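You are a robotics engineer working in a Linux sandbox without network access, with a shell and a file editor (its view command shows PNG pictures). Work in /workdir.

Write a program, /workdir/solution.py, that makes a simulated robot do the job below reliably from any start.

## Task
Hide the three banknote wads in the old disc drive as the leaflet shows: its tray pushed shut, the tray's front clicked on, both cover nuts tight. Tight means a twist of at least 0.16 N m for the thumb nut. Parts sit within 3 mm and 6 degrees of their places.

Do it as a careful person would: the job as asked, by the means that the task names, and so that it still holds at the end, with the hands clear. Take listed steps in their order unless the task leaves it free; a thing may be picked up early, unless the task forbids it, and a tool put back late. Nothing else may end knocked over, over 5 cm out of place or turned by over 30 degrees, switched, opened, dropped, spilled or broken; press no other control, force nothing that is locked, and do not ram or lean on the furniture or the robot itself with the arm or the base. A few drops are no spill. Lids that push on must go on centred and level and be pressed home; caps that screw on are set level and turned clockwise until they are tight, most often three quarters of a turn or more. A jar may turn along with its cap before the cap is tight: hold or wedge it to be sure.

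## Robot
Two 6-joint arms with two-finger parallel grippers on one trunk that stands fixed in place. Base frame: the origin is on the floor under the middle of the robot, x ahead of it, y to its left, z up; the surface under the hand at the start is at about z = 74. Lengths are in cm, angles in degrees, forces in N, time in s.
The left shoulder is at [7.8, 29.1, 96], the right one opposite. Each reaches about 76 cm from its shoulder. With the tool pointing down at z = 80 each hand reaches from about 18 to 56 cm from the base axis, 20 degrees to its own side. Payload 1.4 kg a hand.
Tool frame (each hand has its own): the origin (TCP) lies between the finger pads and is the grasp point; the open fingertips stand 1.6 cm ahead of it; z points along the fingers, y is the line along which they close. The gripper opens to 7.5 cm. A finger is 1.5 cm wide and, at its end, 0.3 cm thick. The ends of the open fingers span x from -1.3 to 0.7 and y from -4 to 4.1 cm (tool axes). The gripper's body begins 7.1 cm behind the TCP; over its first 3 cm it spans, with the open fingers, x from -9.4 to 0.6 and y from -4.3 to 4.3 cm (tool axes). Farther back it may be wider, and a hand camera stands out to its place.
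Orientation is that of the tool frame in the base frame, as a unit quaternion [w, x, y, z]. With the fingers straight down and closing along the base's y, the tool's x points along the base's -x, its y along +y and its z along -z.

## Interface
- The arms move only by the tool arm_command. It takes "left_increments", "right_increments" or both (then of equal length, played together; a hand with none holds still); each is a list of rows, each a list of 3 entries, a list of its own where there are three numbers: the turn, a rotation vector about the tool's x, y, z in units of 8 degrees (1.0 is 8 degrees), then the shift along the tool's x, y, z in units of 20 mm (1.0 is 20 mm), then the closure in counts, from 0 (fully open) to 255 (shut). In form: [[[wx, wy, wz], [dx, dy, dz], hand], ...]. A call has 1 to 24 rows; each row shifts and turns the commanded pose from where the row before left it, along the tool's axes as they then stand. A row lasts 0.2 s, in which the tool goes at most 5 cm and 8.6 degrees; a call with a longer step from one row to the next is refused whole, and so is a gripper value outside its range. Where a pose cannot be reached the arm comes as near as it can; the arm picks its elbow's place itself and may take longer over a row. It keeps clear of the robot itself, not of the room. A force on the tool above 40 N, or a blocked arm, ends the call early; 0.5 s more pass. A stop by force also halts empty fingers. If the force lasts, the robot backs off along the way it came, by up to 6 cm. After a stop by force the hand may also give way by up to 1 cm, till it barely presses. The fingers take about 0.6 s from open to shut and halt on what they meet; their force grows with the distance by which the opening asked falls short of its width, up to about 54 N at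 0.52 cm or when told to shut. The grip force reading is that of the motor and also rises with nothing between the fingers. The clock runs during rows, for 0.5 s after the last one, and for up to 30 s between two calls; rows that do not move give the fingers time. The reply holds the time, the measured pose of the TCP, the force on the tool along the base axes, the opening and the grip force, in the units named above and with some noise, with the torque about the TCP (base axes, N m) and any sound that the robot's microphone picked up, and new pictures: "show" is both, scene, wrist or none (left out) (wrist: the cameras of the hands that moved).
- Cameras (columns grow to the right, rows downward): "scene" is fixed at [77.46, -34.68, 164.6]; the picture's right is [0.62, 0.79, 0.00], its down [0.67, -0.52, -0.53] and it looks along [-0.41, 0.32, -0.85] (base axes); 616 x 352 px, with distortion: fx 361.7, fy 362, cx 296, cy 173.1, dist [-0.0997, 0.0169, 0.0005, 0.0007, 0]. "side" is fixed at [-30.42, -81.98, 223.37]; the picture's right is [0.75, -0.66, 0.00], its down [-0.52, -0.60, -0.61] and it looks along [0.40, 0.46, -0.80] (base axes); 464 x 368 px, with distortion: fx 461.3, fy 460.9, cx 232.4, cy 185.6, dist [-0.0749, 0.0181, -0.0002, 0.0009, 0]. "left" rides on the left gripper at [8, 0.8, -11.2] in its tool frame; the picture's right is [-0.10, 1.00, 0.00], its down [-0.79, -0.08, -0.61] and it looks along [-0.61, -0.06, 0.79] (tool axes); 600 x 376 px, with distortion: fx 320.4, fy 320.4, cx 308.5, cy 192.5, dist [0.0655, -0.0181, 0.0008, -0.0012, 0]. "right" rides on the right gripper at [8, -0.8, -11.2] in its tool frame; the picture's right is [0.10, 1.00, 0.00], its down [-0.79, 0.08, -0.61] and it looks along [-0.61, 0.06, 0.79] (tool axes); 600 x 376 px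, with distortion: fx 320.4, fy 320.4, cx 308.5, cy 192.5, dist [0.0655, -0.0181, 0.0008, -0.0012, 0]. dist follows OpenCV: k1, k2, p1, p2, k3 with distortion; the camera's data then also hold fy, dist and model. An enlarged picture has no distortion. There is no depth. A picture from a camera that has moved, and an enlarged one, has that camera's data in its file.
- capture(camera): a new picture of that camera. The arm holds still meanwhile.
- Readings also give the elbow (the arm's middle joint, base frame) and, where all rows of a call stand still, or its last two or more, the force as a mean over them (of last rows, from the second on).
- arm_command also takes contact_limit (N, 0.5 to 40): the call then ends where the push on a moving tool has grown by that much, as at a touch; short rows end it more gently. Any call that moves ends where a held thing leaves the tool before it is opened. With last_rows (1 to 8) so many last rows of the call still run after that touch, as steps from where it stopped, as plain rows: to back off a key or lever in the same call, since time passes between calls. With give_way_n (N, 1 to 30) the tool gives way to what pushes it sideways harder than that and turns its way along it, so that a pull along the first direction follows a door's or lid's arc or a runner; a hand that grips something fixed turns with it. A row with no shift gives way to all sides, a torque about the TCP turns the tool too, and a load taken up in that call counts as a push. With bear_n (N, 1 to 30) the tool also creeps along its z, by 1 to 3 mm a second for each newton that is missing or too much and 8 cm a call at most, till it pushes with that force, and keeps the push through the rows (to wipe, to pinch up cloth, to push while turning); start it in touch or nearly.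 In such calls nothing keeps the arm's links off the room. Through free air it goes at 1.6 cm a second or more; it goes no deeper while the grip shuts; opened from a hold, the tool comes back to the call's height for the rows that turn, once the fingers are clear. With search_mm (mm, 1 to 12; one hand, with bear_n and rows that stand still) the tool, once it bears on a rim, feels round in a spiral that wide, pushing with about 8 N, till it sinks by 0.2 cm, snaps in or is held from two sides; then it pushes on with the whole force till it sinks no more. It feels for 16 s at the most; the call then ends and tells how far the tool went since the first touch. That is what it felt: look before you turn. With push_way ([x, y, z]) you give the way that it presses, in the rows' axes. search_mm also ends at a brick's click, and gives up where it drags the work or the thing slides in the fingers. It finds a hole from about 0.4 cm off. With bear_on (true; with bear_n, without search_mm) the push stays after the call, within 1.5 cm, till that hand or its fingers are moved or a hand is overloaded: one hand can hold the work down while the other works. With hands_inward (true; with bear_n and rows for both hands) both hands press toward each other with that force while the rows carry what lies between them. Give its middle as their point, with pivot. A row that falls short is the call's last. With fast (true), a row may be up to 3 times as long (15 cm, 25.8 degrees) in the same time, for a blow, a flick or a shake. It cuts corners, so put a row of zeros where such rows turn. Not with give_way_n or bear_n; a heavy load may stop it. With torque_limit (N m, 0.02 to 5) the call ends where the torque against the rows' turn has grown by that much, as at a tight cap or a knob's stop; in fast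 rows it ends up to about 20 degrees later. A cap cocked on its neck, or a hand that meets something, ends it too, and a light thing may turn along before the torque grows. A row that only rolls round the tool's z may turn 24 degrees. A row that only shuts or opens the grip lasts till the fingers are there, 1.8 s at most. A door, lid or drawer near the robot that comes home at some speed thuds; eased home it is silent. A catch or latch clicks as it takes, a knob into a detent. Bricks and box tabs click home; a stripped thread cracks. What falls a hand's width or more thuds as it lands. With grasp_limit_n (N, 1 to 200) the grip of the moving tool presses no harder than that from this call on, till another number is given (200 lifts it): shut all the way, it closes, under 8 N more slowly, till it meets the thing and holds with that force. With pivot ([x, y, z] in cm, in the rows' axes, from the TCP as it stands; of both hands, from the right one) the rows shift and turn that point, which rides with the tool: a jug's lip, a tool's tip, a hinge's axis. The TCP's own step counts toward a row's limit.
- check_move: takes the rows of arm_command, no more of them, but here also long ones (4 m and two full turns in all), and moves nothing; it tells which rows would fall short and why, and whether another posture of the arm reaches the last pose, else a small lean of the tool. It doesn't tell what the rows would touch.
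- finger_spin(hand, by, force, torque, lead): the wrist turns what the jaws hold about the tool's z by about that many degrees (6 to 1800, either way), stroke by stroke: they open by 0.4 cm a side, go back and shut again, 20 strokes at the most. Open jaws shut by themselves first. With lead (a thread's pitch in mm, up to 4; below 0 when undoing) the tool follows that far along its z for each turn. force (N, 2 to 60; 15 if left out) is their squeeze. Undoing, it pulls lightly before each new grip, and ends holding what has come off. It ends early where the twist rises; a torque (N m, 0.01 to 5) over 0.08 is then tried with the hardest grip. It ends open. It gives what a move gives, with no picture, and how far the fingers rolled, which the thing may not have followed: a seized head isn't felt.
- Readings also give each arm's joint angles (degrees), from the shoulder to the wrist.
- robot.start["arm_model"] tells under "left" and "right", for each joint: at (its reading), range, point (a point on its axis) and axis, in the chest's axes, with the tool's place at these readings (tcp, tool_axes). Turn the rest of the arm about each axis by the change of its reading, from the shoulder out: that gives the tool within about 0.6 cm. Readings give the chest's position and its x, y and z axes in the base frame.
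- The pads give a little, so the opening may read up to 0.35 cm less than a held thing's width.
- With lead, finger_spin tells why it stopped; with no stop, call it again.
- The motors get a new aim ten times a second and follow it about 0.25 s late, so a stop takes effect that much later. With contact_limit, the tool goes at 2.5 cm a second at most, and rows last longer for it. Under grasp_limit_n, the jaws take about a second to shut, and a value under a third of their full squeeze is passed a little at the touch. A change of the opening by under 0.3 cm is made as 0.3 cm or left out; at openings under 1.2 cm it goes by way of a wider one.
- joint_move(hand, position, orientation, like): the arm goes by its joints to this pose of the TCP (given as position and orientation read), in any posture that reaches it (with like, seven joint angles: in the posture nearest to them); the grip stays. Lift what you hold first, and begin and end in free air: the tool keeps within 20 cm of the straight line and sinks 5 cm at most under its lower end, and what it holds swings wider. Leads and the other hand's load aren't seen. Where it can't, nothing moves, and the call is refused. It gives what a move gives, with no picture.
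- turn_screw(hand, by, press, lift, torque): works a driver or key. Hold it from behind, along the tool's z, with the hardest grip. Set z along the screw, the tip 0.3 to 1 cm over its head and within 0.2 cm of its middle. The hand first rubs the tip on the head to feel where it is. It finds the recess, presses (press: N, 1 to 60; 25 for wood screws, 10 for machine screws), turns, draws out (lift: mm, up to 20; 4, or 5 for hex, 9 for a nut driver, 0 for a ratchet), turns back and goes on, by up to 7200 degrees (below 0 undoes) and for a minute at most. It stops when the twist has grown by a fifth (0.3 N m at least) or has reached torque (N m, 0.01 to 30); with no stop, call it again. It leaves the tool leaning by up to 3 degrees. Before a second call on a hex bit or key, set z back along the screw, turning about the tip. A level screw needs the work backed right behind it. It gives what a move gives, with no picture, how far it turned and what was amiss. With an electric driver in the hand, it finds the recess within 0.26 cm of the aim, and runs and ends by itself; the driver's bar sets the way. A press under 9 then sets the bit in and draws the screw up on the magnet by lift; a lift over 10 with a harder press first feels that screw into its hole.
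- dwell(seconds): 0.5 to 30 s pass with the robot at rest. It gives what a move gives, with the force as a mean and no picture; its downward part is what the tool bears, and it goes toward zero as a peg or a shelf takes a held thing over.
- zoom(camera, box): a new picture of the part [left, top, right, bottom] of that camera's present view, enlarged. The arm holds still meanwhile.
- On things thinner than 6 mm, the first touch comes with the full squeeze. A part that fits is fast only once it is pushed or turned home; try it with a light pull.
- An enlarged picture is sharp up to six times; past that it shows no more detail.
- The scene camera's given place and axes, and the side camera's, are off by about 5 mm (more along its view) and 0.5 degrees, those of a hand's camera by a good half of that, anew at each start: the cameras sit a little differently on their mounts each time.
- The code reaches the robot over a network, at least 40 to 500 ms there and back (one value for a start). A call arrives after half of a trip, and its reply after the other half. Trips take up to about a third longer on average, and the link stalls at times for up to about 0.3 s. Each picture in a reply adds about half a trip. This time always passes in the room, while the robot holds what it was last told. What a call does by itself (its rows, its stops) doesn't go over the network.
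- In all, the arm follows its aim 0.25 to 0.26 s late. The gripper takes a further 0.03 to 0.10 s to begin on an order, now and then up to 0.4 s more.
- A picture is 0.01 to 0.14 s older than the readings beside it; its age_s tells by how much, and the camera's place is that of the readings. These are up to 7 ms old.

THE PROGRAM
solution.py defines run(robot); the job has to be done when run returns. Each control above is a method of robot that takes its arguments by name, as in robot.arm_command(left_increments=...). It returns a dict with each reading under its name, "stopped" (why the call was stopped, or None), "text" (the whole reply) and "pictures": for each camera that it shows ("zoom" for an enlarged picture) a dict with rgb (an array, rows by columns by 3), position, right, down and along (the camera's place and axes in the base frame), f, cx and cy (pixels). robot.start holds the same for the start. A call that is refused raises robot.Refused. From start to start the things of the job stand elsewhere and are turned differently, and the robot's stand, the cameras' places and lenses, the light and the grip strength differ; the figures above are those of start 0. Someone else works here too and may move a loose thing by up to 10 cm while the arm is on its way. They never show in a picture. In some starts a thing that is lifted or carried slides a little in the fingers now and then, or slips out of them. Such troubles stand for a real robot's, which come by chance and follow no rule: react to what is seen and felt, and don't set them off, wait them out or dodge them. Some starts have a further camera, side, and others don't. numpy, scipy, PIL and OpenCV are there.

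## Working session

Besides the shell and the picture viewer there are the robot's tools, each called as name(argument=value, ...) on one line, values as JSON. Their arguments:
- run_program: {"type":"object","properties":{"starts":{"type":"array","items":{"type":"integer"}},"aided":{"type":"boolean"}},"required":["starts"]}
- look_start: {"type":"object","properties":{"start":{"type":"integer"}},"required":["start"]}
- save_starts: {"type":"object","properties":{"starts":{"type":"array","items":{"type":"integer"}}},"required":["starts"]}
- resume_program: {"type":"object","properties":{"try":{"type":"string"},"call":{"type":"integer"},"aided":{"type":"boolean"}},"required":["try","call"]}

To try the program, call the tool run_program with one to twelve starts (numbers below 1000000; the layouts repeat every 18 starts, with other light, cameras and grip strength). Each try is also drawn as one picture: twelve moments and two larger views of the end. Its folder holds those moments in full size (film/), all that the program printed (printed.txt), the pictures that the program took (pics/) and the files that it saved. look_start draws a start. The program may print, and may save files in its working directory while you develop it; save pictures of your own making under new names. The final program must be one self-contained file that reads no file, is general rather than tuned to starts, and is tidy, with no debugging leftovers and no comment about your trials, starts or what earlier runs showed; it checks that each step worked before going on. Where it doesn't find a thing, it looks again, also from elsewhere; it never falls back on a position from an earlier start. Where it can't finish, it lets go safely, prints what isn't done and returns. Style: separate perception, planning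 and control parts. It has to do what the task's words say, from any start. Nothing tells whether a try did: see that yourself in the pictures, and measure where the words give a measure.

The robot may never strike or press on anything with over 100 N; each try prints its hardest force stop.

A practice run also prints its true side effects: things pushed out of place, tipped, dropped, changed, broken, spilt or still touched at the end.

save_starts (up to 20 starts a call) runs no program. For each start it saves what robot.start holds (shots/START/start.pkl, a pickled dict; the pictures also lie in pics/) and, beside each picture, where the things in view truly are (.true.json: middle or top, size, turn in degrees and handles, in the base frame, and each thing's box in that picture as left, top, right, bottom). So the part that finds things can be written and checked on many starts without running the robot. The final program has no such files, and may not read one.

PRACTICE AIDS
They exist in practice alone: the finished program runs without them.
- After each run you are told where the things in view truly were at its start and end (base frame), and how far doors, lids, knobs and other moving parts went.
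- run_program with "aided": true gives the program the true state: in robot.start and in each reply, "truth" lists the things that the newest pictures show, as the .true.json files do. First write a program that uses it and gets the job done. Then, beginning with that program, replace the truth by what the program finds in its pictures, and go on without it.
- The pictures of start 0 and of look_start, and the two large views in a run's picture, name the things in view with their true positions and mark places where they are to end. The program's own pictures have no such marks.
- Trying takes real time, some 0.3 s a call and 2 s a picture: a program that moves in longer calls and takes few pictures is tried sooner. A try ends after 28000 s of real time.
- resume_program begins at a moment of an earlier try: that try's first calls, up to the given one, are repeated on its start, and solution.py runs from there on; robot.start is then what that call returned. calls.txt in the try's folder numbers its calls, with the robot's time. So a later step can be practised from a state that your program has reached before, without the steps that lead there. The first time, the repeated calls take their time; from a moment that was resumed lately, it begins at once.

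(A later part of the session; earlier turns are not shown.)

```bash
cd /workdir && cat src/d_track.py src/e_filter.py
```

```text
# ======================================================================================================================
# Perception
# ======================================================================================================================

class Body:
    """A shape with a pose, in the world or (when held) in the hand. With a spread, a fit may move it."""

    def __init__(self, shape, place=None, spread=None, held=False):
        self.shape, self.spread, self.held = shape, spread, held
        self.pose = np.eye(4) if place is None else place
        self.match, self.seen, self.doubt = 0.0, 0.0, spread

    @property
    def evidence(self):
        return (self.match - 0.45) * self.seen

    def corners(self):
        return apply(self.pose, self.shape.corners)

    def edges(self, view, scene):
        """The outline points that the view should show, with the colour step expected across each."""
        to_camera = view.to_camera(self)
        points, strides, outs = self.shape.outline(inverse(to_camera)[:3, 3])
        local = apply(to_camera, points)
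        shown = (local[:, 2] > 3) & view.shows(view.pixels(local))
        local, points, strides, outs = local[shown], points[shown], strides[shown], outs[shown]
        rays = unit(local)
        across = unit(np.cross(rays, strides @ to_camera[:3, :3].T))
        across *= np.sign((across * (outs @ to_camera[:3, :3].T)).sum(1, keepdims=True))
        probes = [rays + across * offset / view.focal[0] for offset in (-0.064, -1.3, 1.3)]
        depth, colour = view.cast(scene, unit(np.vstack(probes)), self)
        on_edge, inside, outside = colour.reshape(3, -1, 3)
        contrast = (outside - inside) / (outside + inside + 30)
        keep = abs(depth[:len(rays)] + view.FAVOUR - np.linalg.norm(local, axis=1)) < 0.12
        keep &= (np.linalg.norm(contrast, axis=1) > 0.13) & (abs(on_edge - inside).sum(1) < 1)
        grey = contrast.mean(1, keepdims=True)
        hue = np.linalg.norm(contrast - grey, axis=1, keepdims=True)
        coloured = hue > 0.7 * abs(grey)
        contrast = unit(np.stack([contrast - 0.85 * grey * coloured, contrast - grey * (~coloured & (hue > 0.13))], 1))
        if self.shape is NUT:
            contrast[np.isfinite(view.cast([self], unit(probes[2]))[0])] = unit(np.outer(SIDES[::-1], np.ones(3)))
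        return Edges(self, points[keep], strides[keep], outs[keep], contrast[keep])


class Fingers(Body):
    """The two dark fingers, as the camera of their own hand sees them."""

    def __init__(self, opening, spread):
        super().__init__(None, None, spread, held=True)
        self.opening = opening

    def edges(self, view, scene):
        points, strides, outs = [], [], []
        for side in SIDES:
            outline = (FINGER_OUTLINE + (0, self.opening / 2, 0)) * (1, side, 1)
            for start, end in zip(outline, outline[1:]):
                count = max(1, int(np.linalg.norm(end - start) / 0.2))
                for share in (np.arange(count) + 0.5) / count:
                    points.append(start + (end - start) * share)
                    strides.append((end - start) / count * 2)
                    outs.append(side * unit(np.cross(points[-1] - view.mount[:3, 3], end - start)))
        return Edges(self, np.array(points), np.array(strides), np.array(outs), unit(np.ones((len(points), 2, 3))))


class View:
    """One picture, freed of distortion, and the pose of what carries the camera."""

    FAVOUR = 0.15

    def __init__(self, picture, carrier, mount=None):
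        self.focal = np.array([picture["f"], picture.get("fy", picture["f"])])
        self.centre = np.array([picture["cx"], picture["cy"]])
        self.rgb = picture["rgb"].astype(np.float32)
        self.usable = np.ones(self.rgb.shape[:2], np.uint8)
        if picture.get("dist") is not None:
            lens = np.array([[self.focal[0], 0, self.centre[0]], [0, self.focal[1], self.centre[1]], [0, 0, 1]])
            source = cv2.initUndistortRectifyMap(lens, np.array(picture["dist"]), None, lens,
                                                 self.usable.shape[::-1], cv2.CV_32FC1)
            self.rgb = cv2.remap(self.rgb, *source, cv2.INTER_CUBIC, borderMode=cv2.BORDER_REPLICATE)
            self.usable = cv2.erode(cv2.remap(self.usable, *source, cv2.INTER_NEAREST), np.ones((5, 5)))
        self.smooth = cv2.GaussianBlur(np.maximum(self.rgb, 0), (0, 0), 0.7)
        self.carrier, self.mount = carrier, np.eye(4) if mount is None else mount
        self.doubt, self.maps, self.smaller = None, None, {}

    @property
    def camera(self):
        return self.carrier @ self.mount

    def reduced(self, factor):
        """The same view with fewer pixels."""
        if factor <= 1:
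            return self
        if factor not in self.smaller:
            height, width = np.array(self.usable.shape) // factor
            rgb, usable = (cv2.resize(image[:height * factor, :width * factor], (width, height),
                                      interpolation=cv2.INTER_AREA) for image in (self.rgb, self.usable))
            (f, fy), (cx, cy) = self.focal / factor, (self.centre + 0.5) / factor - 0.5
            self.smaller[factor] = View({"rgb": rgb, "f": f, "fy": fy, "cx": cx, "cy": cy}, self.carrier, self.mount)
            self.smaller[factor].usable = usable
        self.smaller[factor].carrier = self.carrier
        return self.smaller[factor]

    def pixels(self, local):
        return np.clip(local[..., :2] / np.maximum(local[..., 2:], 1e-3), -3, 3) * self.focal + self.centre

    def to_camera(self, body):
        return inverse(self.mount if body.held else self.camera) @ body.pose

    def sample(self, pixels):
        return cv2.remap(self.smooth, pixels.astype(np.float32), None, cv2.INTER_LINEAR)

    def shows(self, pixels):
        column, row = np.round(pixels[..., 0]).astype(int), np.round(pixels[..., 1]).astype(int)
        height, width = self.usable.shape
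        inside = (column > 1) & (column < width - 2) & (row > 1) & (row < height - 2)
        return inside & (self.usable[row * inside, column * inside] > 0)

    def share_shown(self, body):
        return self.shows(self.pixels(apply(self.to_camera(body), body.shape.points))).mean()

    def hide(self, local, margin):
        """Marks the hull of these points (camera axes) as not usable."""
        local = local[local[:, 2] > 0.3]
        if len(local) > 2:
            hull = cv2.convexHull(np.round(self.pixels(local)).astype(np.int32))
            cv2.fillConvexPoly(self.usable, hull, 0)
            cv2.polylines(self.usable, [hull], True, 0, max(1, int(2 * margin * self.focal[0] / 320)))

    def hide_fingers(self, to_camera, opening, margin):
        for side, k in itertools.product(SIDES, range(len(FINGER_SECTIONS) - 1)):
            self.hide(apply(to_camera, finger_points(opening, side, FINGER_SECTIONS[k:k + 2, 0])), margin)

    def hide_gripper(self, opening):
        self.hide_fingers(inverse(self.mount), opening, 2.5)
        self.hide(apply(inverse(self.mount), grid((-9.4, 0.6), (-9, 9), (-5.8, -12))), 2.5)

    def hide_other_hand(self, tool, opening):
        self.hide_fingers(inverse(self.camera) @ tool, opening, 8)
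        self.hide(apply(inverse(self.camera) @ tool, grid(np.linspace(-9.4, 0.6, 5), (-5, 0, 5), np.linspace(-6, -30, 7))), 8)

    def cast(self, bodies, rays, favoured=None):
        """Depth and colour along each ray. A favoured body shows even where it has sunk a little into another."""
        depth, colour = np.full(len(rays), np.inf), np.tile(np.array(TABLE, float), (len(rays), 1))
        for body in bodies:
            back = inverse(self.to_camera(body))
            distance, found = body.shape.cast(back[:3, 3], rays @ back[:3, :3].T)
            distance = distance - self.FAVOUR * (body is favoured)
            nearer = distance < depth
            depth[nearer], colour[nearer] = distance[nearer], found[nearer]
        return depth, colour

    def colours(self, body, points, scene):
        """The colours at these points of a body, and which of the points can be seen."""
        local = apply(self.to_camera(body), points)
        pixels = self.pixels(local)
        free = self.cast(scene, unit(local))[0] > np.linalg.norm(local, axis=1) - 0.15
        return self.sample(pixels[None])[0], self.shows(pixels) & free

    def scan(self, edges, shifts):
        """How well the edges fit, at a coarse scale, after each of these shifts (camera axes)."""
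        self.maps = self.maps or EdgeMaps(self)
        total, weights = np.zeros(len(shifts), np.float32), 5.0
        for e in edges:
            _, normals, weight = e.in_picture(self)
            for k, point in enumerate(apply(self.to_camera(e.body), e.points)):
                total += self.maps.strength(self.pixels(point + shifts), normals[k], e.contrast[k, 0]) * weight[k]
            weights += weight.sum()
        return total / weights


class EdgeMaps:
    """For each direction and colour step, how strong an edge lies near each place of a view."""

    CELL, UNSEEN = 3, 0.08

    def __init__(self, view):
        self.usable, self.maps = view.usable > 0, {}
        level = cv2.blur(view.smooth, (7, 7)) + 15
        self.slopes = [cv2.Sobel(view.smooth, cv2.CV_32F, *way) / 4 / level for way in ((1, 0), (0, 1))]

    def strength(self, pixels, normal, contrast):
        key = (round(np.arctan2(normal[1], normal[0]) * 8 / np.pi) % 16, *np.round(contrast * 2.2))
        if key not in self.maps:
            gx, gy = (cv2.transform(slope, np.float32([unit(np.array(key[1:]))])) for slope in self.slopes)
            c, s = np.float32([np.cos(key[0] * np.pi / 8), np.sin(key[0] * np.pi / 8)])
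            strength = np.maximum(gx * c + gy * s - 1.5 * abs(gy * c - gx * s) - 0.03, 0)
            strength = np.where(self.usable, strength / (strength + 0.12), np.float32(self.UNSEEN))
            strength = cv2.blur(cv2.dilate(strength, np.ones((self.CELL, self.CELL))), (self.CELL, self.CELL))
            self.maps[key] = np.pad(strength[1::self.CELL, 1::self.CELL], 1, constant_values=self.UNSEEN)
        coarse = self.maps[key]
        cells = np.clip((pixels + 0.5) / self.CELL + 1, 0, np.subtract(coarse.shape[::-1], 1)).astype(int)
        return coarse[cells[:, 1], cells[:, 0]]


class Edges:
    """Outline points of a body, each with the stride to the next, the way out and the colour step that way.

    Two steps are given for each, since shade and the gleam of metal may turn the brightness round.
    """

    def __init__(self, body, points, strides, outs, contrast):
        self.body, self.points, self.strides, self.outs, self.contrast = body, points, strides, outs, contrast

    def thinned(self, count):
        keep = slice(None, None, len(self.points) // count + 1)
        return Edges(self.body, self.points[keep], self.strides[keep] * keep.step, self.outs[keep], self.contrast[keep])

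    def in_picture(self, view):
        """Pixels, outward normals and weights of the points."""
        to_camera = view.to_camera(self.body)
        pixels = view.pixels(apply(to_camera, self.points))
        along = (view.pixels(apply(to_camera, self.points + self.strides * 0.1)) - pixels) * 10
        normals = unit(along[:, ::-1] * (1, -1))
        out = view.pixels(apply(to_camera, self.points + self.outs * 0.01)) - pixels
        normals *= np.where((out * normals).sum(1, keepdims=True) < 0, -1, 1)
        return pixels, normals, np.minimum(1.0, np.linalg.norm(along, axis=1) / 6)

    def search(self, view, reach):
        """Finds the edge across each point. Returns the found pixels, the normals and a weight for each."""
        pixels, normals, weights = self.in_picture(view)
        if not len(pixels):
            return pixels, normals, weights
        span = np.arange(-int(2 * reach) - 3, int(2 * reach) + 4)
        line = pixels[:, None] + normals[:, None] * span[:, None]
        sideways = normals[:, None, ::-1] * (1.2, -1.2)
        profile = sum(view.sample(line + sideways * k) for k in (-1, 0, 1)) / 3
        level = cv2.blur(profile, (9, 1), borderType=cv2.BORDER_REPLICATE)[:, 1:-1] + 15
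        slope = (profile[:, 2:] - profile[:, :-2]) * view.shows(line)[:, 1:-1, None]
        sharp = (slope @ self.contrast.transpose(0, 2, 1)).max(2)
        strength = (slope / level @ self.contrast.transpose(0, 2, 1)).max(2)[:, 1:-1]
        left, middle, right = sharp[:, :-2], sharp[:, 1:-1], sharp[:, 2:]
        peak = (middle >= left) & (middle > right) & (strength > 0.05) & (middle > 4)
        score = peak * strength / (strength * peak + 0.25) * np.exp(-0.5 * (span[2:-2] / reach) ** 2)
        best = (np.arange(len(pixels)), score.argmax(1))
        offset = span[2:-2][best[1]] + (right - left)[best] / np.maximum(2 * (2 * middle - left - right)[best], 1e-6)
        found = peak[best] * np.minimum(1.0, strength[best] / 0.2)
        return pixels + normals * (offset * peak[best])[:, None], normals, weights * found


def track(view, bodies, carrier_spread, reaches=(8, 5, 3, 2, 1.5), others=(), expected=None):
    """Fits the camera's carrier and all movable bodies to the edges in a view; others only hide things.

    expected holds the poses that the spreads refer to, carrier first, if the fit is to begin elsewhere.
    """
    scene = [body for body in (*bodies, *others) if body.shape is not None]
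    movable = [body for body in bodies if body.spread is not None]
    expected = expected or [view.carrier] + [body.pose for body in movable]
    weights = [np.linalg.inv(s) for s in [carrier_spread] + [body.spread for body in movable]]
    size = 6 * len(expected)
    for number, reach in enumerate(reaches):
        if number % 2 == 0:
            edges = [body.edges(view, scene) for body in bodies]
        found = [e.search(view, reach) for e in edges]
        for softness in (1.0, 0.6, 0.4):
            H, g = np.zeros((size, size)), np.zeros(size)
            for k, now in enumerate([view.carrier] + [body.pose for body in movable]):
                H[6 * k:6 * k + 6, 6 * k:6 * k + 6] = weights[k]
                g[6 * k:6 * k + 6] = weights[k] @ twist_between(now, expected[k])
            for e, (targets, normals, weight) in zip(edges, found):
                to_camera = view.to_camera(e.body)
                local = apply(to_camera, e.points)
                miss = ((targets - view.pixels(local)) * normals).sum(1)
                pull = normals * view.focal / local[:, 2:]
                pull = np.c_[pull, -(pull * local[:, :2]).sum(1) / local[:, 2]]
                in_camera = np.c_[pull, np.radians(np.cross(local, pull))]
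                J = np.zeros((len(miss), size))
                if not e.body.held:
                    J[:, :6] = -in_camera @ adjoint(inverse(view.mount))
                if e.body.spread is not None:
                    k = 6 * movable.index(e.body) + 6
                    J[:, k:k + 6] = in_camera @ adjoint(to_camera)
                weight = weight / (1 + (miss / (reach * softness)) ** 2) ** 2 / (1.0 + 0.4 * reach) ** 2
                H += J.T @ (J * weight[:, None])
                g += J.T @ (miss * weight)
            step = np.linalg.solve(H, g)
            view.carrier = moved(view.carrier, step[:6])
            for k, body in enumerate(movable, 1):
                body.pose = moved(body.pose, step[6 * k:6 * k + 6])
    doubt = np.linalg.inv(H)
    view.doubt = doubt[:6, :6]
    for k, body in enumerate(movable, 1):
        body.doubt = doubt[6 * k:6 * k + 6, 6 * k:6 * k + 6]
    for e, (targets, normals, weight) in zip(edges, found):
        pixels, _, full = e.in_picture(view)
        close = np.exp(-0.5 * (((targets - pixels) * normals).sum(1) / (0.6 + view.focal[0] / 800)) ** 2)
        e.body.seen = full.sum()
        e.body.match = (weight * close).sum() / (full.sum() + 2)
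    return overall_match(bodies)


def overall_match(bodies):
    return sum(body.match * body.seen for body in bodies) / (sum(body.seen for body in bodies) + 5)


def peaks(scores, places, count, apart):
    """Indices of the best scores whose places lie apart from each other."""
    found, scores = [], np.array(scores, float)
    while len(found) < count and scores.max() > 0:
        found.append(scores.argmax())
        scores[np.linalg.norm(places - places[found[-1]], axis=1) < apart] = 0
    return found


def register(view, bodies, carrier_spread, reach, turns, others=(), heights=(-0.6, 0.6), coarse=1, tries=4):
    """Like track, for a camera whose pose is only roughly known: searches over turns and shifts first."""
    prior, places = view.carrier, [body.pose for body in bodies]
    expected = [prior] + [body.pose for body in bodies if body.spread is not None]
    small = view.reduced(coarse)
    edges = [body.edges(small, [*bodies, *others]) for body in bodies if not body.held]
    points = np.vstack([apply(e.body.pose, e.points) for e in edges])
    if len(points) < 10:
        return 0.0
    middle = np.median(points, axis=0)
    step = 3 * np.linalg.norm(middle - view.camera[:3, 3]) / small.focal[0]
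    shifts = grid(steps(reach, step), steps(reach, step), heights)
    guesses = []
    for angle in turns:
        small.carrier = pose(middle, turn(z=angle)) @ pose(-middle) @ prior
        scores = small.scan(edges, -shifts @ small.camera[:3, :3])
        guesses += [(scores[k], shifted(small.carrier, shifts[k])) for k in peaks(scores, shifts[:, :2], 2, 2.5 * step)]

    def fit(on, guess, reaches):
        on.carrier = guess
        for body, place in zip(bodies, places):
            body.pose = place
        return track(on, bodies, carrier_spread, reaches, others, expected), on.carrier

    fits = [fit(small, guess, (7, 5, 3, 2)) for _, guess in sorted(guesses, key=lambda g: -g[0])[:tries]]
    return fit(view, max(fits, key=lambda f: f[0])[1], (5, 3, 2, 1.5))[0]


def camera_pose(picture):
    axes = np.c_[picture["right"], picture["down"], picture["along"]]
    return pose(picture["position"], Rotation.from_matrix(axes).as_matrix())


def find_mount(picture, mount, opening):
    """The camera's true place on the hand, from where it sees the fingers, and how well they match."""
    view = View(picture, np.eye(4), mount)
    fingers = Fingers(opening, spread(0.5, 0.35))
    shifts = grid(steps(1.1, 0.1), steps(1.1, 0.1), steps(1.4, 0.2))
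    scores = view.scan([fingers.edges(view, [])], shifts)
    fits = []
    for k in peaks(scores, shifts, 3, 0.35):
        fingers.pose = pose(mount[:3, :3] @ shifts[k])
        match = track(view, [fingers], spread(1, 1), (5, 3, 2, 1.5), expected=[view.carrier, np.eye(4)])
        fits.append((inverse(fingers.pose) @ mount, match))
    return max(fits, key=lambda f: f[1])


class PoseFilter:
    """Learns from the pictures where a hand truly is, given what its motors read.

    The state holds the base's place in the world, a twist at the tool, and for each joint an offset, a gain,
    a sag under weight, a play, and a leftover that is forgotten as the arm moves on.
    """

    SPREAD = np.concatenate([(1.2, 1.2, 0.2, 0.1, 0.1, 1.0), (0.08, 0.08, 0.08, 0.25, 0.25, 0.25),
                             (1.5, 2, 2, 2.5, 2.5, 2.5), [0.7] * 6, (0.01, 0.15, 0.25, 0.5, 0.5, 0.5),
                             [0.12] * 6, (0.12, 0.12, 0.15, 0.25, 0.25, 0.25)])
    USUAL = np.array([0.0, 45, 80, 50, 90, 0])
    MEMORY = 40.0
    NOISE = spread(0.015, 0.06)

    def __init__(self, kinematics, base):
        self.kinematics, self.base = kinematics, base
        self.state, self.doubt = np.zeros(len(self.SPREAD)), np.diag(self.SPREAD ** 2)
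        self.last = self.USUAL

    def _terms(self, joints, lean):
        kept = np.exp(-np.linalg.norm(joints - self.last, axis=-1, keepdims=True) / self.MEMORY)
        terms = (1.0, (joints - self.USUAL) / 57, self.kinematics.weight_torques(joints), lean, kept)
        return np.stack(np.broadcast_arrays(*terms), -2)

    def _errors(self, joints, lean):
        return (self._terms(joints, lean) * self.state[12:].reshape(-1, 6)).sum(-2)

    def tool(self, joints, lean=0.0):
        """The tool's true pose in the world. lean tells which way each joint last moved."""
        in_base = self.kinematics.forward(joints + self._errors(joints, lean))
        return moved(self.base, self.state[:6]) @ in_base @ moved(np.eye(4), self.state[6:12])

    def joints(self, tool, lean=0.0):
        """The readings at which the tool truly has this pose."""
        in_base = inverse(moved(self.base, self.state[:6])) @ tool @ inverse(moved(np.eye(4), self.state[6:12]))
        true = self.kinematics.solve(in_base)
        return true - self._errors(true - self._errors(true, lean), lean)

    def expect(self, joints, lean):
        """Moves the filter on to this posture. Returns the tool's pose and its covariance."""
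        kept = np.r_[np.ones(len(self.state) - 6), self._terms(joints, lean)[-1]]
        self.state = self.state * kept
        self.doubt = self.doubt * np.outer(kept, kept) + np.diag((1 - kept ** 2) * self.SPREAD ** 2)
        self.last = joints
        true = joints + self._errors(joints, lean)
        J = self.kinematics.jacobian(true)
        self.H = np.hstack([adjoint(inverse(self.kinematics.forward(true))), np.eye(6),
                            *(J * term for term in self._terms(joints, lean))])
        self.expected = self.tool(joints, lean), self.H @ self.doubt @ self.H.T + self.NOISE
        return self.expected

    def follow_board(self, motion, shift, yaw):
        """Takes in that the world has moved by about this much."""
        self.base = inverse(motion) @ self.base
        self.doubt[:6, :6] += spread((shift, shift, 0), (0, 0, yaw))

    def learn(self, tool, doubt):
        """Takes in the pose and covariance that a picture made of the expected ones."""
        expected, prior = self.expected
        gain = self.doubt @ self.H.T @ np.linalg.inv(prior)
        self.state = self.state + gain @ twist_between(expected, tool)
        self.doubt = self.doubt - gain @ (prior - doubt) @ gain.T
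```

```bash
cd /workdir && cat src/f_find.py; cat exp/debug.py; cat mk.sh; cat show.py
```

```text
class Part:
    """A loose part: what it looks like, how it is held and put in, and what is known of where it is.

    holds: frames in the part, each at the fingertips' lowest point with y along their closing, and the width there.
    approach: the offsets from the goal by which it is brought in. rests: the ways it can lie on a level surface.
    """

    def __init__(self, name, shape, goal, holds, squeeze, approach, rests=(np.eye(4),), symmetry=180):
        self.name, self.shape, self.goal, self.rests, self.symmetry = name, shape, goal, rests, symmetry
        self.holds, self.squeeze, self.approach = holds, squeeze, np.array(approach, float)
        self.radius = np.linalg.norm(shape.points[:, :2], axis=1).max()
        self.pose, self.doubt, self.grasp, self.tone = None, None, None, None
        self.seen, self.missed, self.inspected = False, False, False

    @property
    def holder(self):
        return self.grasp and self.grasp.arm

    def rest_at(self, place):
        """The way of lying that comes nearest to this pose."""
        return max(self.rests, key=lambda rest: rest[2, :3] @ place[2, :3])

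    def trade(self, other):
        """Swaps what is known of this part and of one that looks like it."""
        for name in ("pose", "doubt", "tone"):
            mine = getattr(self, name)
            setattr(self, name, getattr(other, name))
            setattr(other, name, mine)

    def body(self, slack=None):
        return Body(self.shape, self.pose, None if slack is None else self.doubt + slack, self.holder is not None)

    def lying_spread(self, place, shift, lift, tilt, yaw):
        """The covariance, along the part's axes, of a part that lies on a level surface."""
        A = adjoint(pose(R=place[:3, :3].T))
        return A @ spread((shift, shift, lift), (tilt, tilt, yaw if self.symmetry else 0.1)) @ A.T

    def held_spread(self, slide):
        """The covariance, along the part's axes, of a part that may have slid so far between the pads."""
        A = adjoint(inverse(self.pose) @ pose(PAD_MIDDLE))
        return A @ spread(np.array([1, 0.3, 1]) * slide, np.array([3, 12, 3]) * slide) @ A.T

    def goals(self, yaw=0.0):
        """The poses that count as its goal: any turn of a round part, else the one nearest to this yaw."""
        if not self.symmetry:
            return [self.goal @ flat_pose(0, 0, 0, angle) for angle in range(0, 360, 30)]
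        flip = self.shape is CARD and abs(wrap(yaw - yaw_of(self.goal))) > 90
        return [self.goal @ flat_pose(0, 0, 0, 180 * flip)]


class Scene:
    """The board, the drive with its tray, the loose parts and the stands that some of them lay on."""

    def __init__(self, parts):
        self.parts, self.tray_out, self.stands = parts, TRAY_TRAVEL, []

    def fixed(self):
        tray = pose((0, -self.tray_out, 0))
        return [Body(BOARD), Body(DRIVE), Body(TRAY, tray), Body(TRAY_BED, tray)]

    def lying(self, but=None):
        return [part for part in self.parts if part is not but and part.pose is not None and part.holder is None]

    def solids(self, but=None):
        return self.fixed() + [part.body() for part in self.lying(but)]

    def near(self, points, margin, but):
        """The solids that come within margin of the box round these points."""
        low, high = points.min(0) - margin, points.max(0) + margin
        outlines = ((body, body.corners()[:, :len(low)]) for body in self.solids(but) + self.stands)
        return [body for body, outline in outlines if (outline.min(0) < high).all() and (outline.max(0) > low).all()]

    def clearance(self, points, but=None):
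        """Least distance, up to 2 cm, from these points to the table, anything on it, the leaflet or the wall."""
        x, y, z = points.T
        room = min(z.min() + BOARD_THICKNESS, (BOARD_X[1] + 2.5 + 0.5 * z - x).min(), BOARD_Y[1] + 9 - y.max())
        return min(2.0, room, *(body.shape.distance(apply(inverse(body.pose), points)).min()
                                for body in self.near(points, 2, but)))

    def surface(self, places, but=None):
        """Height of what lies uppermost at each of these places (x, y)."""
        heights, eye = np.full(len(places), -BOARD_THICKNESS), np.r_[np.mean(places, axis=0), 2000]
        rays = unit(np.c_[places, np.zeros(len(places))] - eye)
        for body in self.near(places, 0.5, but):
            back = inverse(body.pose)
            depth = body.shape.cast(apply(back, eye), rays @ back[:3, :3].T)[0]
            heights = np.maximum(heights, eye[2] + depth * rays[:, 2])
        return heights


def locate_board(picture, scene):
    """The world's pose in the robot's base frame, from the fixed camera, and how well it matches."""
    camera, height = camera_pose(picture), TABLE_TOP + BOARD_THICKNESS
    view = View(picture, inverse(pose((47, 0, height))) @ camera)
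    A = adjoint(inverse(view.carrier))
    doubt = A @ spread((25, 25, 0.1), (0.05, 0.05, 15)) @ A.T + spread(0.6, 0.5)
    match = register(view, scene.solids(), doubt, 24, steps(15, 3), heights=(0,), tries=5)
    world, eye = camera @ inverse(view.carrier), camera[:3, 3]
    middle = eye + (world[:3, 3] - eye) * (height - eye[2]) / (world[2, 3] - eye[2])
    return flat_pose(*middle, yaw_of(world)), match


def tone(view, body, others):
    """A body's colour, as logarithms of red and blue over green less those of the board, or None if unseen."""
    pixels = view.pixels(apply(view.to_camera(body), body.shape.corners))
    pixels = grid(*np.linspace(pixels.min(0), pixels.max(0), 36).T)
    rays = unit(np.c_[(pixels - view.centre) / view.focal, np.ones(len(pixels))])
    own = view.shows(pixels) & (view.cast([body], rays)[0] < view.cast(others, rays)[0])
    places = grid(np.arange(*BOARD_X, 1.3)[1:-1], np.arange(*BOARD_Y, 1.3)[1:-1], [0])
    board, bare = view.colours(Body(BOARD), places, [*others, body])
    if own.sum() < 30 or bare.sum() < 20:
        return None
    colour = np.log((np.median(view.sample(pixels[None])[0][own], axis=0) + 1) / (np.median(board[bare], axis=0) + 1))
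    return colour[[0, 2]] - colour[1]


def yellowness(colour):
    return colour[0] + 0.4 * colour[1]


def looks_like(part, colour):
    """Tells the black front from a shadow on the blue board, and a wad from one of the other colour."""
    if colour is None:
        return False
    if part.shape is FRONT:
        return colour[0] - colour[1] > 0.2
    if part.shape in (THICK_WAD, SLIM_WAD):
        return colour[1] < -0.25 and (part.tone is None or abs(yellowness(colour) - yellowness(part.tone)) < 0.12)
    return True


def sort_wads(first, second, slim):
    """Makes the yellowest of the three wads the slim one, and the thick one nearer to the tray the first."""
    yellowest = max((first, second, slim), key=lambda wad: yellowness(wad.tone))
    if yellowest is not slim:
        yellowest.trade(slim)
        for wad in (yellowest, slim):
            wad.pose = flat_pose(*wad.pose[:2, 3], 0, yaw_of(wad.pose)) @ wad.rests[0]
            wad.doubt = wad.doubt + wad.lying_spread(wad.pose, 0.2, 0.1, 0.2, 1)
    if first.pose[1, 3] > second.pose[1, 3]:
        first.trade(second)


def numerals_side(view, body):
    """Above zero if a wad's dark numerals lie on its -x side, as in the leaflet."""
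    (near, near_seen), (far, far_seen) = (
        view.colours(body, grid(side * np.arange(1.3, 2.3, 0.1), steps(1.9, 0.1), body.shape.high[-1:, 2]), [body])
        for side in SIDES)
    seen = near_seen & far_seen
    return np.log(far[seen, 0].mean() / near[seen, 0].mean()) if seen.sum() > 100 else 0.0


def candidates(view, part, scene, centre, reach, highest):
    """Likely places of a part within reach of centre, from a coarse scan of the view."""
    found, tile = [], 14.0
    for middle in centre + grid(*(steps(max(0.0, r - tile / 2), tile) for r in np.broadcast_to(reach, 2))):
        local = apply(inverse(view.camera), np.c_[middle + grid(steps(5, 2.5), steps(5, 2.5)), np.zeros(25)])
        shown = (local[:, 2] > 3) & view.shows(view.pixels(local))
        if shown.sum() < 2:
            continue
        seen_at, distance = apply(view.camera, local[shown]).mean(0), np.linalg.norm(local[shown], axis=1).mean()
        small = view.reduced(int(np.ceil(min(part.radius, 6) * view.focal[0] / distance / 45)))
        step = 2.5 * distance / small.focal[0]
        places = middle + grid(steps(tile / 2, step), steps(tile / 2, step))
        places = np.c_[places, scene.surface(places, part)]
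        places = places[places[:, 2] < highest]
        yaws = np.arange(0, min(180, part.symmetry + 1), 9 if part.radius < 6 else 6)
        for yaw, rest in itertools.product(yaws, part.rests[:2]) if len(places) else ():
            body = Body(part.shape, flat_pose(*seen_at, yaw) @ rest)
            edges = body.edges(small, [body, Body(GROUND)]).thinned(50)
            scores = small.scan([edges], (places - seen_at) @ view.camera[:3, :3])
            found += [(scores[k], flat_pose(*places[k], yaw), rest) for k in peaks(scores, places, 2, part.radius)]
    if not found:
        return []
    apart = np.array([np.r_[place[:2, 3], part.radius / 2 * np.cos(np.radians(2 * yaw_of(place) + (0, 90)))]
                      for _, place, _ in found])
    return [found[k][1:] for k in peaks([score for score, *_ in found], apart, 6, 0.5 * part.radius)]


def fit_part(view, part, scene, place, tilt=0.2):
    """Fits a part that lies near this pose, with the camera held fixed."""
    on_stand = part.rests[0][2, 3] > -part.shape.corners[:, 2].min()
    body = Body(part.shape, place, part.lying_spread(place, 1.0, 0.03 + 0.2 * on_stand + tilt / 12, tilt, 8))
    track(view, [body], spread(1e-3, 1e-3), (7, 5, 3, 2, 1.5), scene.solids(part))
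    return body


def fit_any_way_up(view, part, scene, place):
    """The best fit of a part at this place in each of the ways it can lie."""
    asides = (-0.5, 0, 0.5) if len(part.rests) > 1 else (0,)
    return [max((fit_part(view, part, scene, place @ flat_pose(aside, 0, 0, yaw) @ rest) for aside in asides),
                key=lambda body: body.evidence) for rest in part.rests for yaw in (0, 180)]


def search(view, part, scene, centre, reach, highest=0.1):
    """The best fit of a part within reach of centre, on a surface no higher than highest, or None."""
    def plausible(body):
        if view.share_shown(body) < (0.45 if part.radius > 8 else 0.8):
            return False
        return (looks_like(part, tone(view, body, scene.solids(part)))
                and scene.clearance(apply(body.pose, np.vstack([part.shape.points, inside])), part) > -0.45)

    inside, fits = (part.shape.corners + part.shape.corners.mean(0) * 9) / 10, []
    for place, rest in candidates(view, part, scene, centre, reach, highest):
        level = fit_part(view, part, scene, place @ rest)
        leaning = fit_part(view, part, scene, place @ rest, tilt=12) if highest > 1 else level
        fits.append((leaning if leaning.match > level.match + 0.06 else level, place[2, 3]))
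    for body, floor in sorted(fits, key=lambda fit: -fit[0].evidence):
        if body.match < 0.4 or not plausible(body):
            continue
        if part.symmetry > 180:
            place = flat_pose(*body.pose[:2, 3], floor, yaw_of(body.pose))
            body = max([body, *fit_any_way_up(view, part, scene, place)], key=lambda fit: fit.evidence)
        if part.shape in (THICK_WAD, SLIM_WAD) and numerals_side(view, body) < 0:
            body = fit_part(view, part, scene, body.pose @ flat_pose(0, 0, 0, 180))
        if body.match > 0.6:
            return body
    return None


class Eye:
    """A hand's camera. Each look tells where the hand and the parts in view truly are."""

    BOARD_SLACK = spread((0.1, 0.1, 0.02), (0.05, 0.05, 0.4))

    def __init__(self, arm, other, scene, picture):
        self.arm, self.other, self.scene = arm, other, scene
        self.mount = find_mount(picture, inverse(arm.read_pose) @ camera_pose(picture), arm.opening)[0]
        self.view, self.match = None, 0.0

    def look(self, picture):
        """Takes in a picture. Returns False if it shows the scene otherwise than expected."""
        arm = self.arm
        expected, doubt = arm.filter.expect(arm.joints, arm.lean)
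        self.view = view = View(picture, expected, self.mount)
        view.hide_gripper(arm.opening)
        view.hide_other_hand(self.other.tool, self.other.opening)
        fixed = self.scene.fixed()
        fixed[0].spread = self.BOARD_SLACK
        parts = {part: part.body(part.held_spread(0.03) if part.holder else part.lying_spread(part.pose, 0.05, 0.02, 0.1, 0.4))
                 for part in self.scene.parts if part.pose is not None and part.holder in (None, arm) and not part.missed}
        for part, body in parts.items():
            if body.held:
                self._find_in_hand(part, body, fixed)
        bodies = fixed + [body for body in parts.values() if view.share_shown(body) > 0]
        self.match = self._place_camera(bodies, doubt)
        if self.match >= 0.4:
            arm.filter.learn(view.carrier, view.doubt)
        else:
            view.carrier = expected
        for part, body in parts.items():
            if self.match >= 0.4 or body.held:
                self._note(part, body)
        return self.match >= 0.4 or sum(body.seen for body in bodies if not body.held) < 50

    def _find_in_hand(self, part, body, fixed):
        """Looks further afield for a held part that is not where it was."""
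        def fit(place, slide):
            trial = Body(part.shape, place, part.doubt + part.held_spread(slide), held=True)
            track(self.view, [trial], spread(1e-3, 1e-3), (7, 5, 3, 2, 1.5), fixed)
            return trial

        best = fit(part.pose, 0.15)
        body.match, body.seen = best.match, best.seen
        if best.match < 0.65:
            about = pose(PAD_MIDDLE)
            slides = [about @ pose((x, 0, z), turn(y=angle)) @ inverse(about)
                      for x, z, angle in grid((-0.5, 0, 0.5), (0, 0.5), (-12, 0, 12))]
            other = max((fit(slide @ part.pose, 0.4) for slide in slides), key=lambda trial: trial.match)
            best = other if other.match > best.match + 0.12 else best
        if best.match > 0.4 and np.abs(best.corners() - body.corners()).max() > 0.12:
            body.pose, body.spread = best.pose, part.doubt + part.held_spread(0.3)

    def _place_camera(self, bodies, doubt):
        view, resting = self.view, [body for body in bodies if not body.held]
        sigma = np.sqrt(np.diag(doubt))
        reach = 2.5 * (sigma[:3].max() + np.radians(sigma[3:].max()) * max(0.0, view.carrier[2, 3]))
        expected, places = view.carrier, [body.pose for body in bodies]
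        if reach < 0.6:
            track(view, bodies, doubt)
            if overall_match(resting) > 0.55:
                return overall_match(resting)
            view.carrier = expected
            for body, place in zip(bodies, places):
                body.pose = place
        wide = reach > 2.5
        register(view, bodies, doubt, np.clip(reach, 1.2, 7), steps(2.5 * sigma[3:].max() - 2, 3) if wide else (0,),
                 heights=(-2, 0, 2) if wide else (-0.5, 0.5), coarse=2 if wide else 1, tries=5 if wide else 3)
        return overall_match(resting)

    def _note(self, part, body):
        part.seen = body.match > 0.45 and body.seen > 1.5 * part.radius
        if part.seen:
            part.pose, part.doubt = body.pose, body.doubt


def find(views, part, scene, centre, reach, highest=0.1):
    """Searches these views for a part and notes its best fit. Returns whether there is one."""
    fits = [(search(view, part, scene, np.array(centre, float), reach, highest), view) for view in views]
    fits = [(body, view) for body, view in fits if body is not None]
    if fits:
        body, view = max(fits, key=lambda fit: fit[0].evidence)
        part.pose, part.doubt = body.pose, body.doubt + part.lying_spread(body.pose, 0.25, 0.05, 0.2, 1.5)
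        part.seen, part.missed, part.inspected = True, False, False
        part.tone = tone(view, body, scene.solids(part)) if part.tone is None else part.tone
    return bool(fits)


def find_in_air(view, part, scene, place):
    """Where a view shows a part that the other hand holds out at about this place."""
    fits = [Body(part.shape, moved(place, np.r_[aside, 0, 0, 0, 0, 0]), spread(0.35, 2)) for aside in (-0.4, 0, 0.4)]
    for body in fits:
        track(view, [body], spread(1e-3, 1e-3), (10, 7, 5, 3, 2), scene.solids(), [view.carrier, place])
    best = max(fits, key=lambda body: body.evidence)
    return best.pose if best.match > 0.5 else place


def find_tray(view, scene):
    """How far the tray stands out of the drive, and how well it matches there."""
    board, drive, tray, bed = scene.fixed()
    shifts = np.outer(scene.tray_out - np.arange(0, TRAY_TRAVEL + 0.1, 0.1), (0, 1, 0))
    scores = view.scan([body.edges(view, [board, drive, tray, bed]) for body in (tray, bed)], shifts @ view.camera[:3, :3])
    tray.pose = bed.pose = shifted(tray.pose, shifts[scores.argmax()])
    tray.spread = bed.spread = spread((0.03, 0.5, 0.03), 0.1)
    match = track(view, [tray, bed], spread(1e-3, 1e-3), others=[board, drive])
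    return -np.average([tray.pose[1, 3], bed.pose[1, 3]], weights=[1 / tray.doubt[1, 1], 1 / bed.doubt[1, 1]]), match


import pickle as _pickle, traceback as _tb, base64 as _b64, time as _time
np.set_printoptions(suppress=True, precision=2, linewidth=200)
LOG, _D = [], {'depth': 0, 'rec': None, 'job': None, 'base': 0, 'check': {}}
class _Recorder:
    def __init__(self, robot): self._r = robot; self.start = robot.start; self.Refused = robot.Refused; self.calls = []
    def __getattr__(self, name):
        def call(**kw):
            r = getattr(self._r, name)(**kw); self.calls.append((name, kw, r))
            if r.get('stopped'): _say('STOPPED', r['stopped'])
            if r.get('heard'): _say('SOUND', r.get('heard')); _print(_n(), r.get('heard'))
            if 'out of reach' in r['text']: _say('SHORT', [l for l in r['text'].split('\n') if 'out of reach' in l])
            return r
        return call
def _n(): return _D['base'] + len(_D['rec'].calls)
_LOGF = open('log.txt', 'w'); _print = print
def print(*a):
    _print(*a, file=_LOGF); _LOGF.flush()
    if not str(a[0]).startswith('====='): _print(_n(), *[str(x)[-700:] for x in a])
def _say(*a): _print('%4d' % _n(), '  ' * _D['depth'], *a, file=_LOGF)
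def _fmt(x):
    if isinstance(x, Part): return x.name
    if isinstance(x, Arm): return x.name
    if isinstance(x, Grasp): return f'<{x.arm.name} p{x.pitch} h{yaw_of(x.tool):.0f} w{x.width}>'
    if isinstance(x, np.ndarray) and x.shape == (4, 4): return f'[{x[0,3]:.2f} {x[1,3]:.2f} {x[2,3]:.2f} y{yaw_of(x):.1f} t{tilt_of(x):.1f}]'
    if isinstance(x, (float, np.floating)): return f'{x:.2f}'
    if isinstance(x, (tuple, list)): return '(' + ' '.join(map(_fmt, x[:6 if len(x) < 9 else 1])) + ')'
    if isinstance(x, np.ndarray) and x.size > 12: return '..'
    if isinstance(x, np.ndarray): return str(x).replace('\n', '')
    if isinstance(x, (View, Scene)): return type(x).__name__
    return str(x)
def _trace(cls, name, before=True, extra=None):
    f = getattr(cls, name, None) if cls else globals().get(name)
    if f is None: return
    def g(*a, **k):
        args = ' '.join(_fmt(x) for x in (a[1:] if cls else a)); n0 = _n()
        if before: _say(name, args)
        _D['depth'] += 1
        try: r = f(*a, **k)
        finally: _D['depth'] -= 1
        if not before or r is not None: _say(name, '' if before else args, '->', _fmt(r), f'({_n() - n0})', extra(*a) if extra else '')
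        return r
    if cls: setattr(cls, name, g)
    else: globals()[name] = g
for _name in [k for k, v in vars(Job).items() if callable(v) and not isinstance(v, staticmethod) and k not in ('__init__', 'steps', 'look', 'load', 'travel', 'park', 'spot', 'persist', 'view_round')]: _trace(Job, _name)
_off = lambda arm, T, *a: offset_between(arm.tool, T)
for _name in ('settle', 'lower', 'push'): _trace(Arm, _name, False, _off)
_trace(Arm, 'is_tied', False); _trace(Arm, 'wring', False, lambda arm, p, *a: 'twist %.2f' % arm.twist_about(p)); _trace(Arm, 'turn_against', False, lambda arm, *a: 'twist %.2f' % arm.twist_about(apply(arm.tool, PAD_MIDDLE)))
_trace(Arm, 'shut', False, lambda arm, *a: (arm.opening, arm.reply[arm.name + '_grip_force']))
_trace(Planner, 'transfer', False); _trace(Planner, 'turn_over', False); _trace(Planner, 'place_aside', False); _trace(Planner, 'stroke', False); _trace(None, 'find', False, lambda v, p, *a: (_fmt(p.pose), p.tone)); _trace(None, 'find_tray', False); _trace(None, 'find_in_air', False)
_look = Eye.look
_note = Eye._note
def _note2(self, part, body):
    _note(self, part, body)
    if body.seen: _D['notes'].append((self.scene.parts.index(part), body.pose, body.held, body.match, body.seen))
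Eye._note = _note2
def _look2(self, picture):
    _D['notes'] = []; before = self.arm.tool; ok = _look(self, picture); v = self.view
    txt = ' '.join(f"{self.scene.parts[i].name.split()[-1]}{'*' * h}:{m:.2f}/{s:.0f}" + (_fmt(v.carrier @ T if h else T) if h or self.scene.parts[i] is _D.get('part') else '') for i, T, h, m, s in _D['notes'])
    _say('look', self.arm.name, f'{self.match:.2f}' + '' if ok else 'FAILED %.2f' % self.match, offset_between(before, v.carrier), txt)
    LOG.append(dict(n=_n(), k=len(_D['rec'].calls) - 1, arm=self.arm.name, carrier=v.carrier, mount=self.mount, opening=self.arm.opening, notes=_D['notes'], tray=self.scene.tray_out, ok=ok, joints=self.arm.joints, aim=self.arm.aim))
    return ok
Eye.look = _look2
_pick = Job.pick
def _pick2(self, part, *a): _D['part'] = part; return _pick(self, part, *a)
Job.pick = _pick2
_send = Arm.send
def _send2(self, aims, *a, **k):
    r = _send(self, aims, *a, **k); _D.setdefault('path', []).append((_n(), self.name, self.tool, self.joints, self.aim, self.opening)); return r
Arm.send = _send2
def _state(job):
    return dict(n=_n(), start=_D['start'], world=job.world, parked=[a.name for a in job.parked], tray=job.scene.tray_out, stands=[b.pose for b in job.scene.stands],
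                arms=[dict(f=(a.filter.state, a.filter.doubt, a.filter.last), mount=job.eyes[a].mount, v={k: v for k, v in vars(a).items() if k not in ('robot', 'kinematics', 'filter', 'reply')}) for a in job.arms],
                parts=[{k: getattr(p, k) for k in ('pose', 'doubt', 'tone', 'seen', 'missed', 'inspected')} for p in job.scene.parts])
_init, _steps = Job.__init__, Job.steps
def _init2(self, robot):
    S = globals().get('RESUME')
    if S is None:
        _D['start'] = {k: v for k, v in dict(robot.start).items() if k not in ('pictures', 'text', 'truth')}
        return _init(self, robot)
    S = _pickle.loads(_b64.b64decode(S)); _D['base'] = S['n']; robot.start = _D['start'] = S['start']; _D['skip'] = S['step']
    self.scene = Scene(make_parts()); self.world = S['world']; self.scene.tray_out = S['tray']; self.robot = robot
    self.arms = [Arm(robot, n, self.world) for n in ('left', 'right')]; self.eyes = {}
    for a, s in zip(self.arms, S['arms']):
        a.filter.state, a.filter.doubt, a.filter.last = s['f']; vars(a).update(s['v'])
        e = self.eyes[a] = Eye.__new__(Eye); e.other = self.arms[a is self.arms[0]]; e.arm, e.scene, e.mount, e.view, e.match = a, self.scene, s['mount'], None, 0.0
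    for p, s in zip(self.scene.parts, S['parts']): vars(p).update(s)
    self.scene.stands = [Body(sh, T) for sh, T in zip((CARD, SLIM_WAD), S['stands'])]
    self.planner = Planner(self.arms, self.scene); self.parked = {a for a in self.arms if a.name in S['parked']}
def _steps2(self):
    def wrapped(k, name, f):
        def g():
            _D['check'][k] = dict(_state(self), step=k); print('=====', k, name, 'call', _n(), 'cpu %.0f' % _time.process_time()); f()
        return name, g
    return [wrapped(k, *s) for k, s in enumerate(_steps(self)) if _D.get('skip', 0) <= k <= globals().get('LAST', 99) and k not in globals().get('SKIP', ())]
Job.__init__, Job.steps = _init2, _steps2
_inner_run = run
def run(robot):
    rec = _D['rec'] = _Recorder(robot)
    try: _inner_run(rec)
    except Exception: print(_tb.format_exc())
    print('end', _n(), 'cpu %.0f' % _time.process_time())
    _pickle.dump(dict(start=dict(robot.start), calls=rec.calls, log=LOG, check=_D['check'], path=_D.get('path'), base=_D['base']), open('rec.pkl', 'wb'))
#!/bin/bash
# mk.sh [-r run_dir step] ['python text'] : debug build, optionally resuming at a step of an earlier run
cd /workdir; : > v/extra.py
if [ "$1" = -r ]; then python3 - $2 $3 <<'PY'
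import pickle,sys,base64
S=pickle.load(open(f'runs/{sys.argv[1]}/rec.pkl','rb'))['check'][int(sys.argv[2])]
open('v/extra.py','w').write('\nRESUME = %r\n'%base64.b64encode(pickle.dumps(S)));print('resume at call',S['n'])
PY
shift 3; fi
echo "$1" >> v/extra.py
./build.sh $EXP v/extra.py exp/debug.py
# show.py run [call numbers of looks...] : overlay sheet v/a.png
from dev import *
import argparse
ap=argparse.ArgumentParser();ap.add_argument('run');ap.add_argument('n',nargs='*',type=int);ap.add_argument('-s',type=float,default=1);ap.add_argument('-c',type=int,default=3);ap.add_argument('-b',nargs=4,type=int);ap.add_argument('-p',action='store_true')
A=ap.parse_args()
R=pickle.load(open(f'runs/{A.run}/rec.pkl','rb'));ims=[];names=[];P=make_parts()
for L in R['log']:
    if L['n'] not in A.n: continue
    pic=(R['calls'][L['k']][2] if L['k']>=0 else R['start'])['pictures'][L['arm']]
    v=View(pic,L['carrier'],L['mount']);v.hide_gripper(L['opening']);S=Scene([]);S.tray_out=L['tray']
    im=overlay(v,[] if A.p else S.fixed()+[Body(P[i].shape,T,held=h) for i,T,h,m,s in L['notes']],s=A.s,mask=not A.p)
    if A.b: b=(np.array(A.b)*A.s).astype(int);im=im[b[1]:b[3],b[0]:b[2]]
    ims.append(im);names.append(L['n'])
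sheet(ims,min(A.c,len(ims)),names=names)
```

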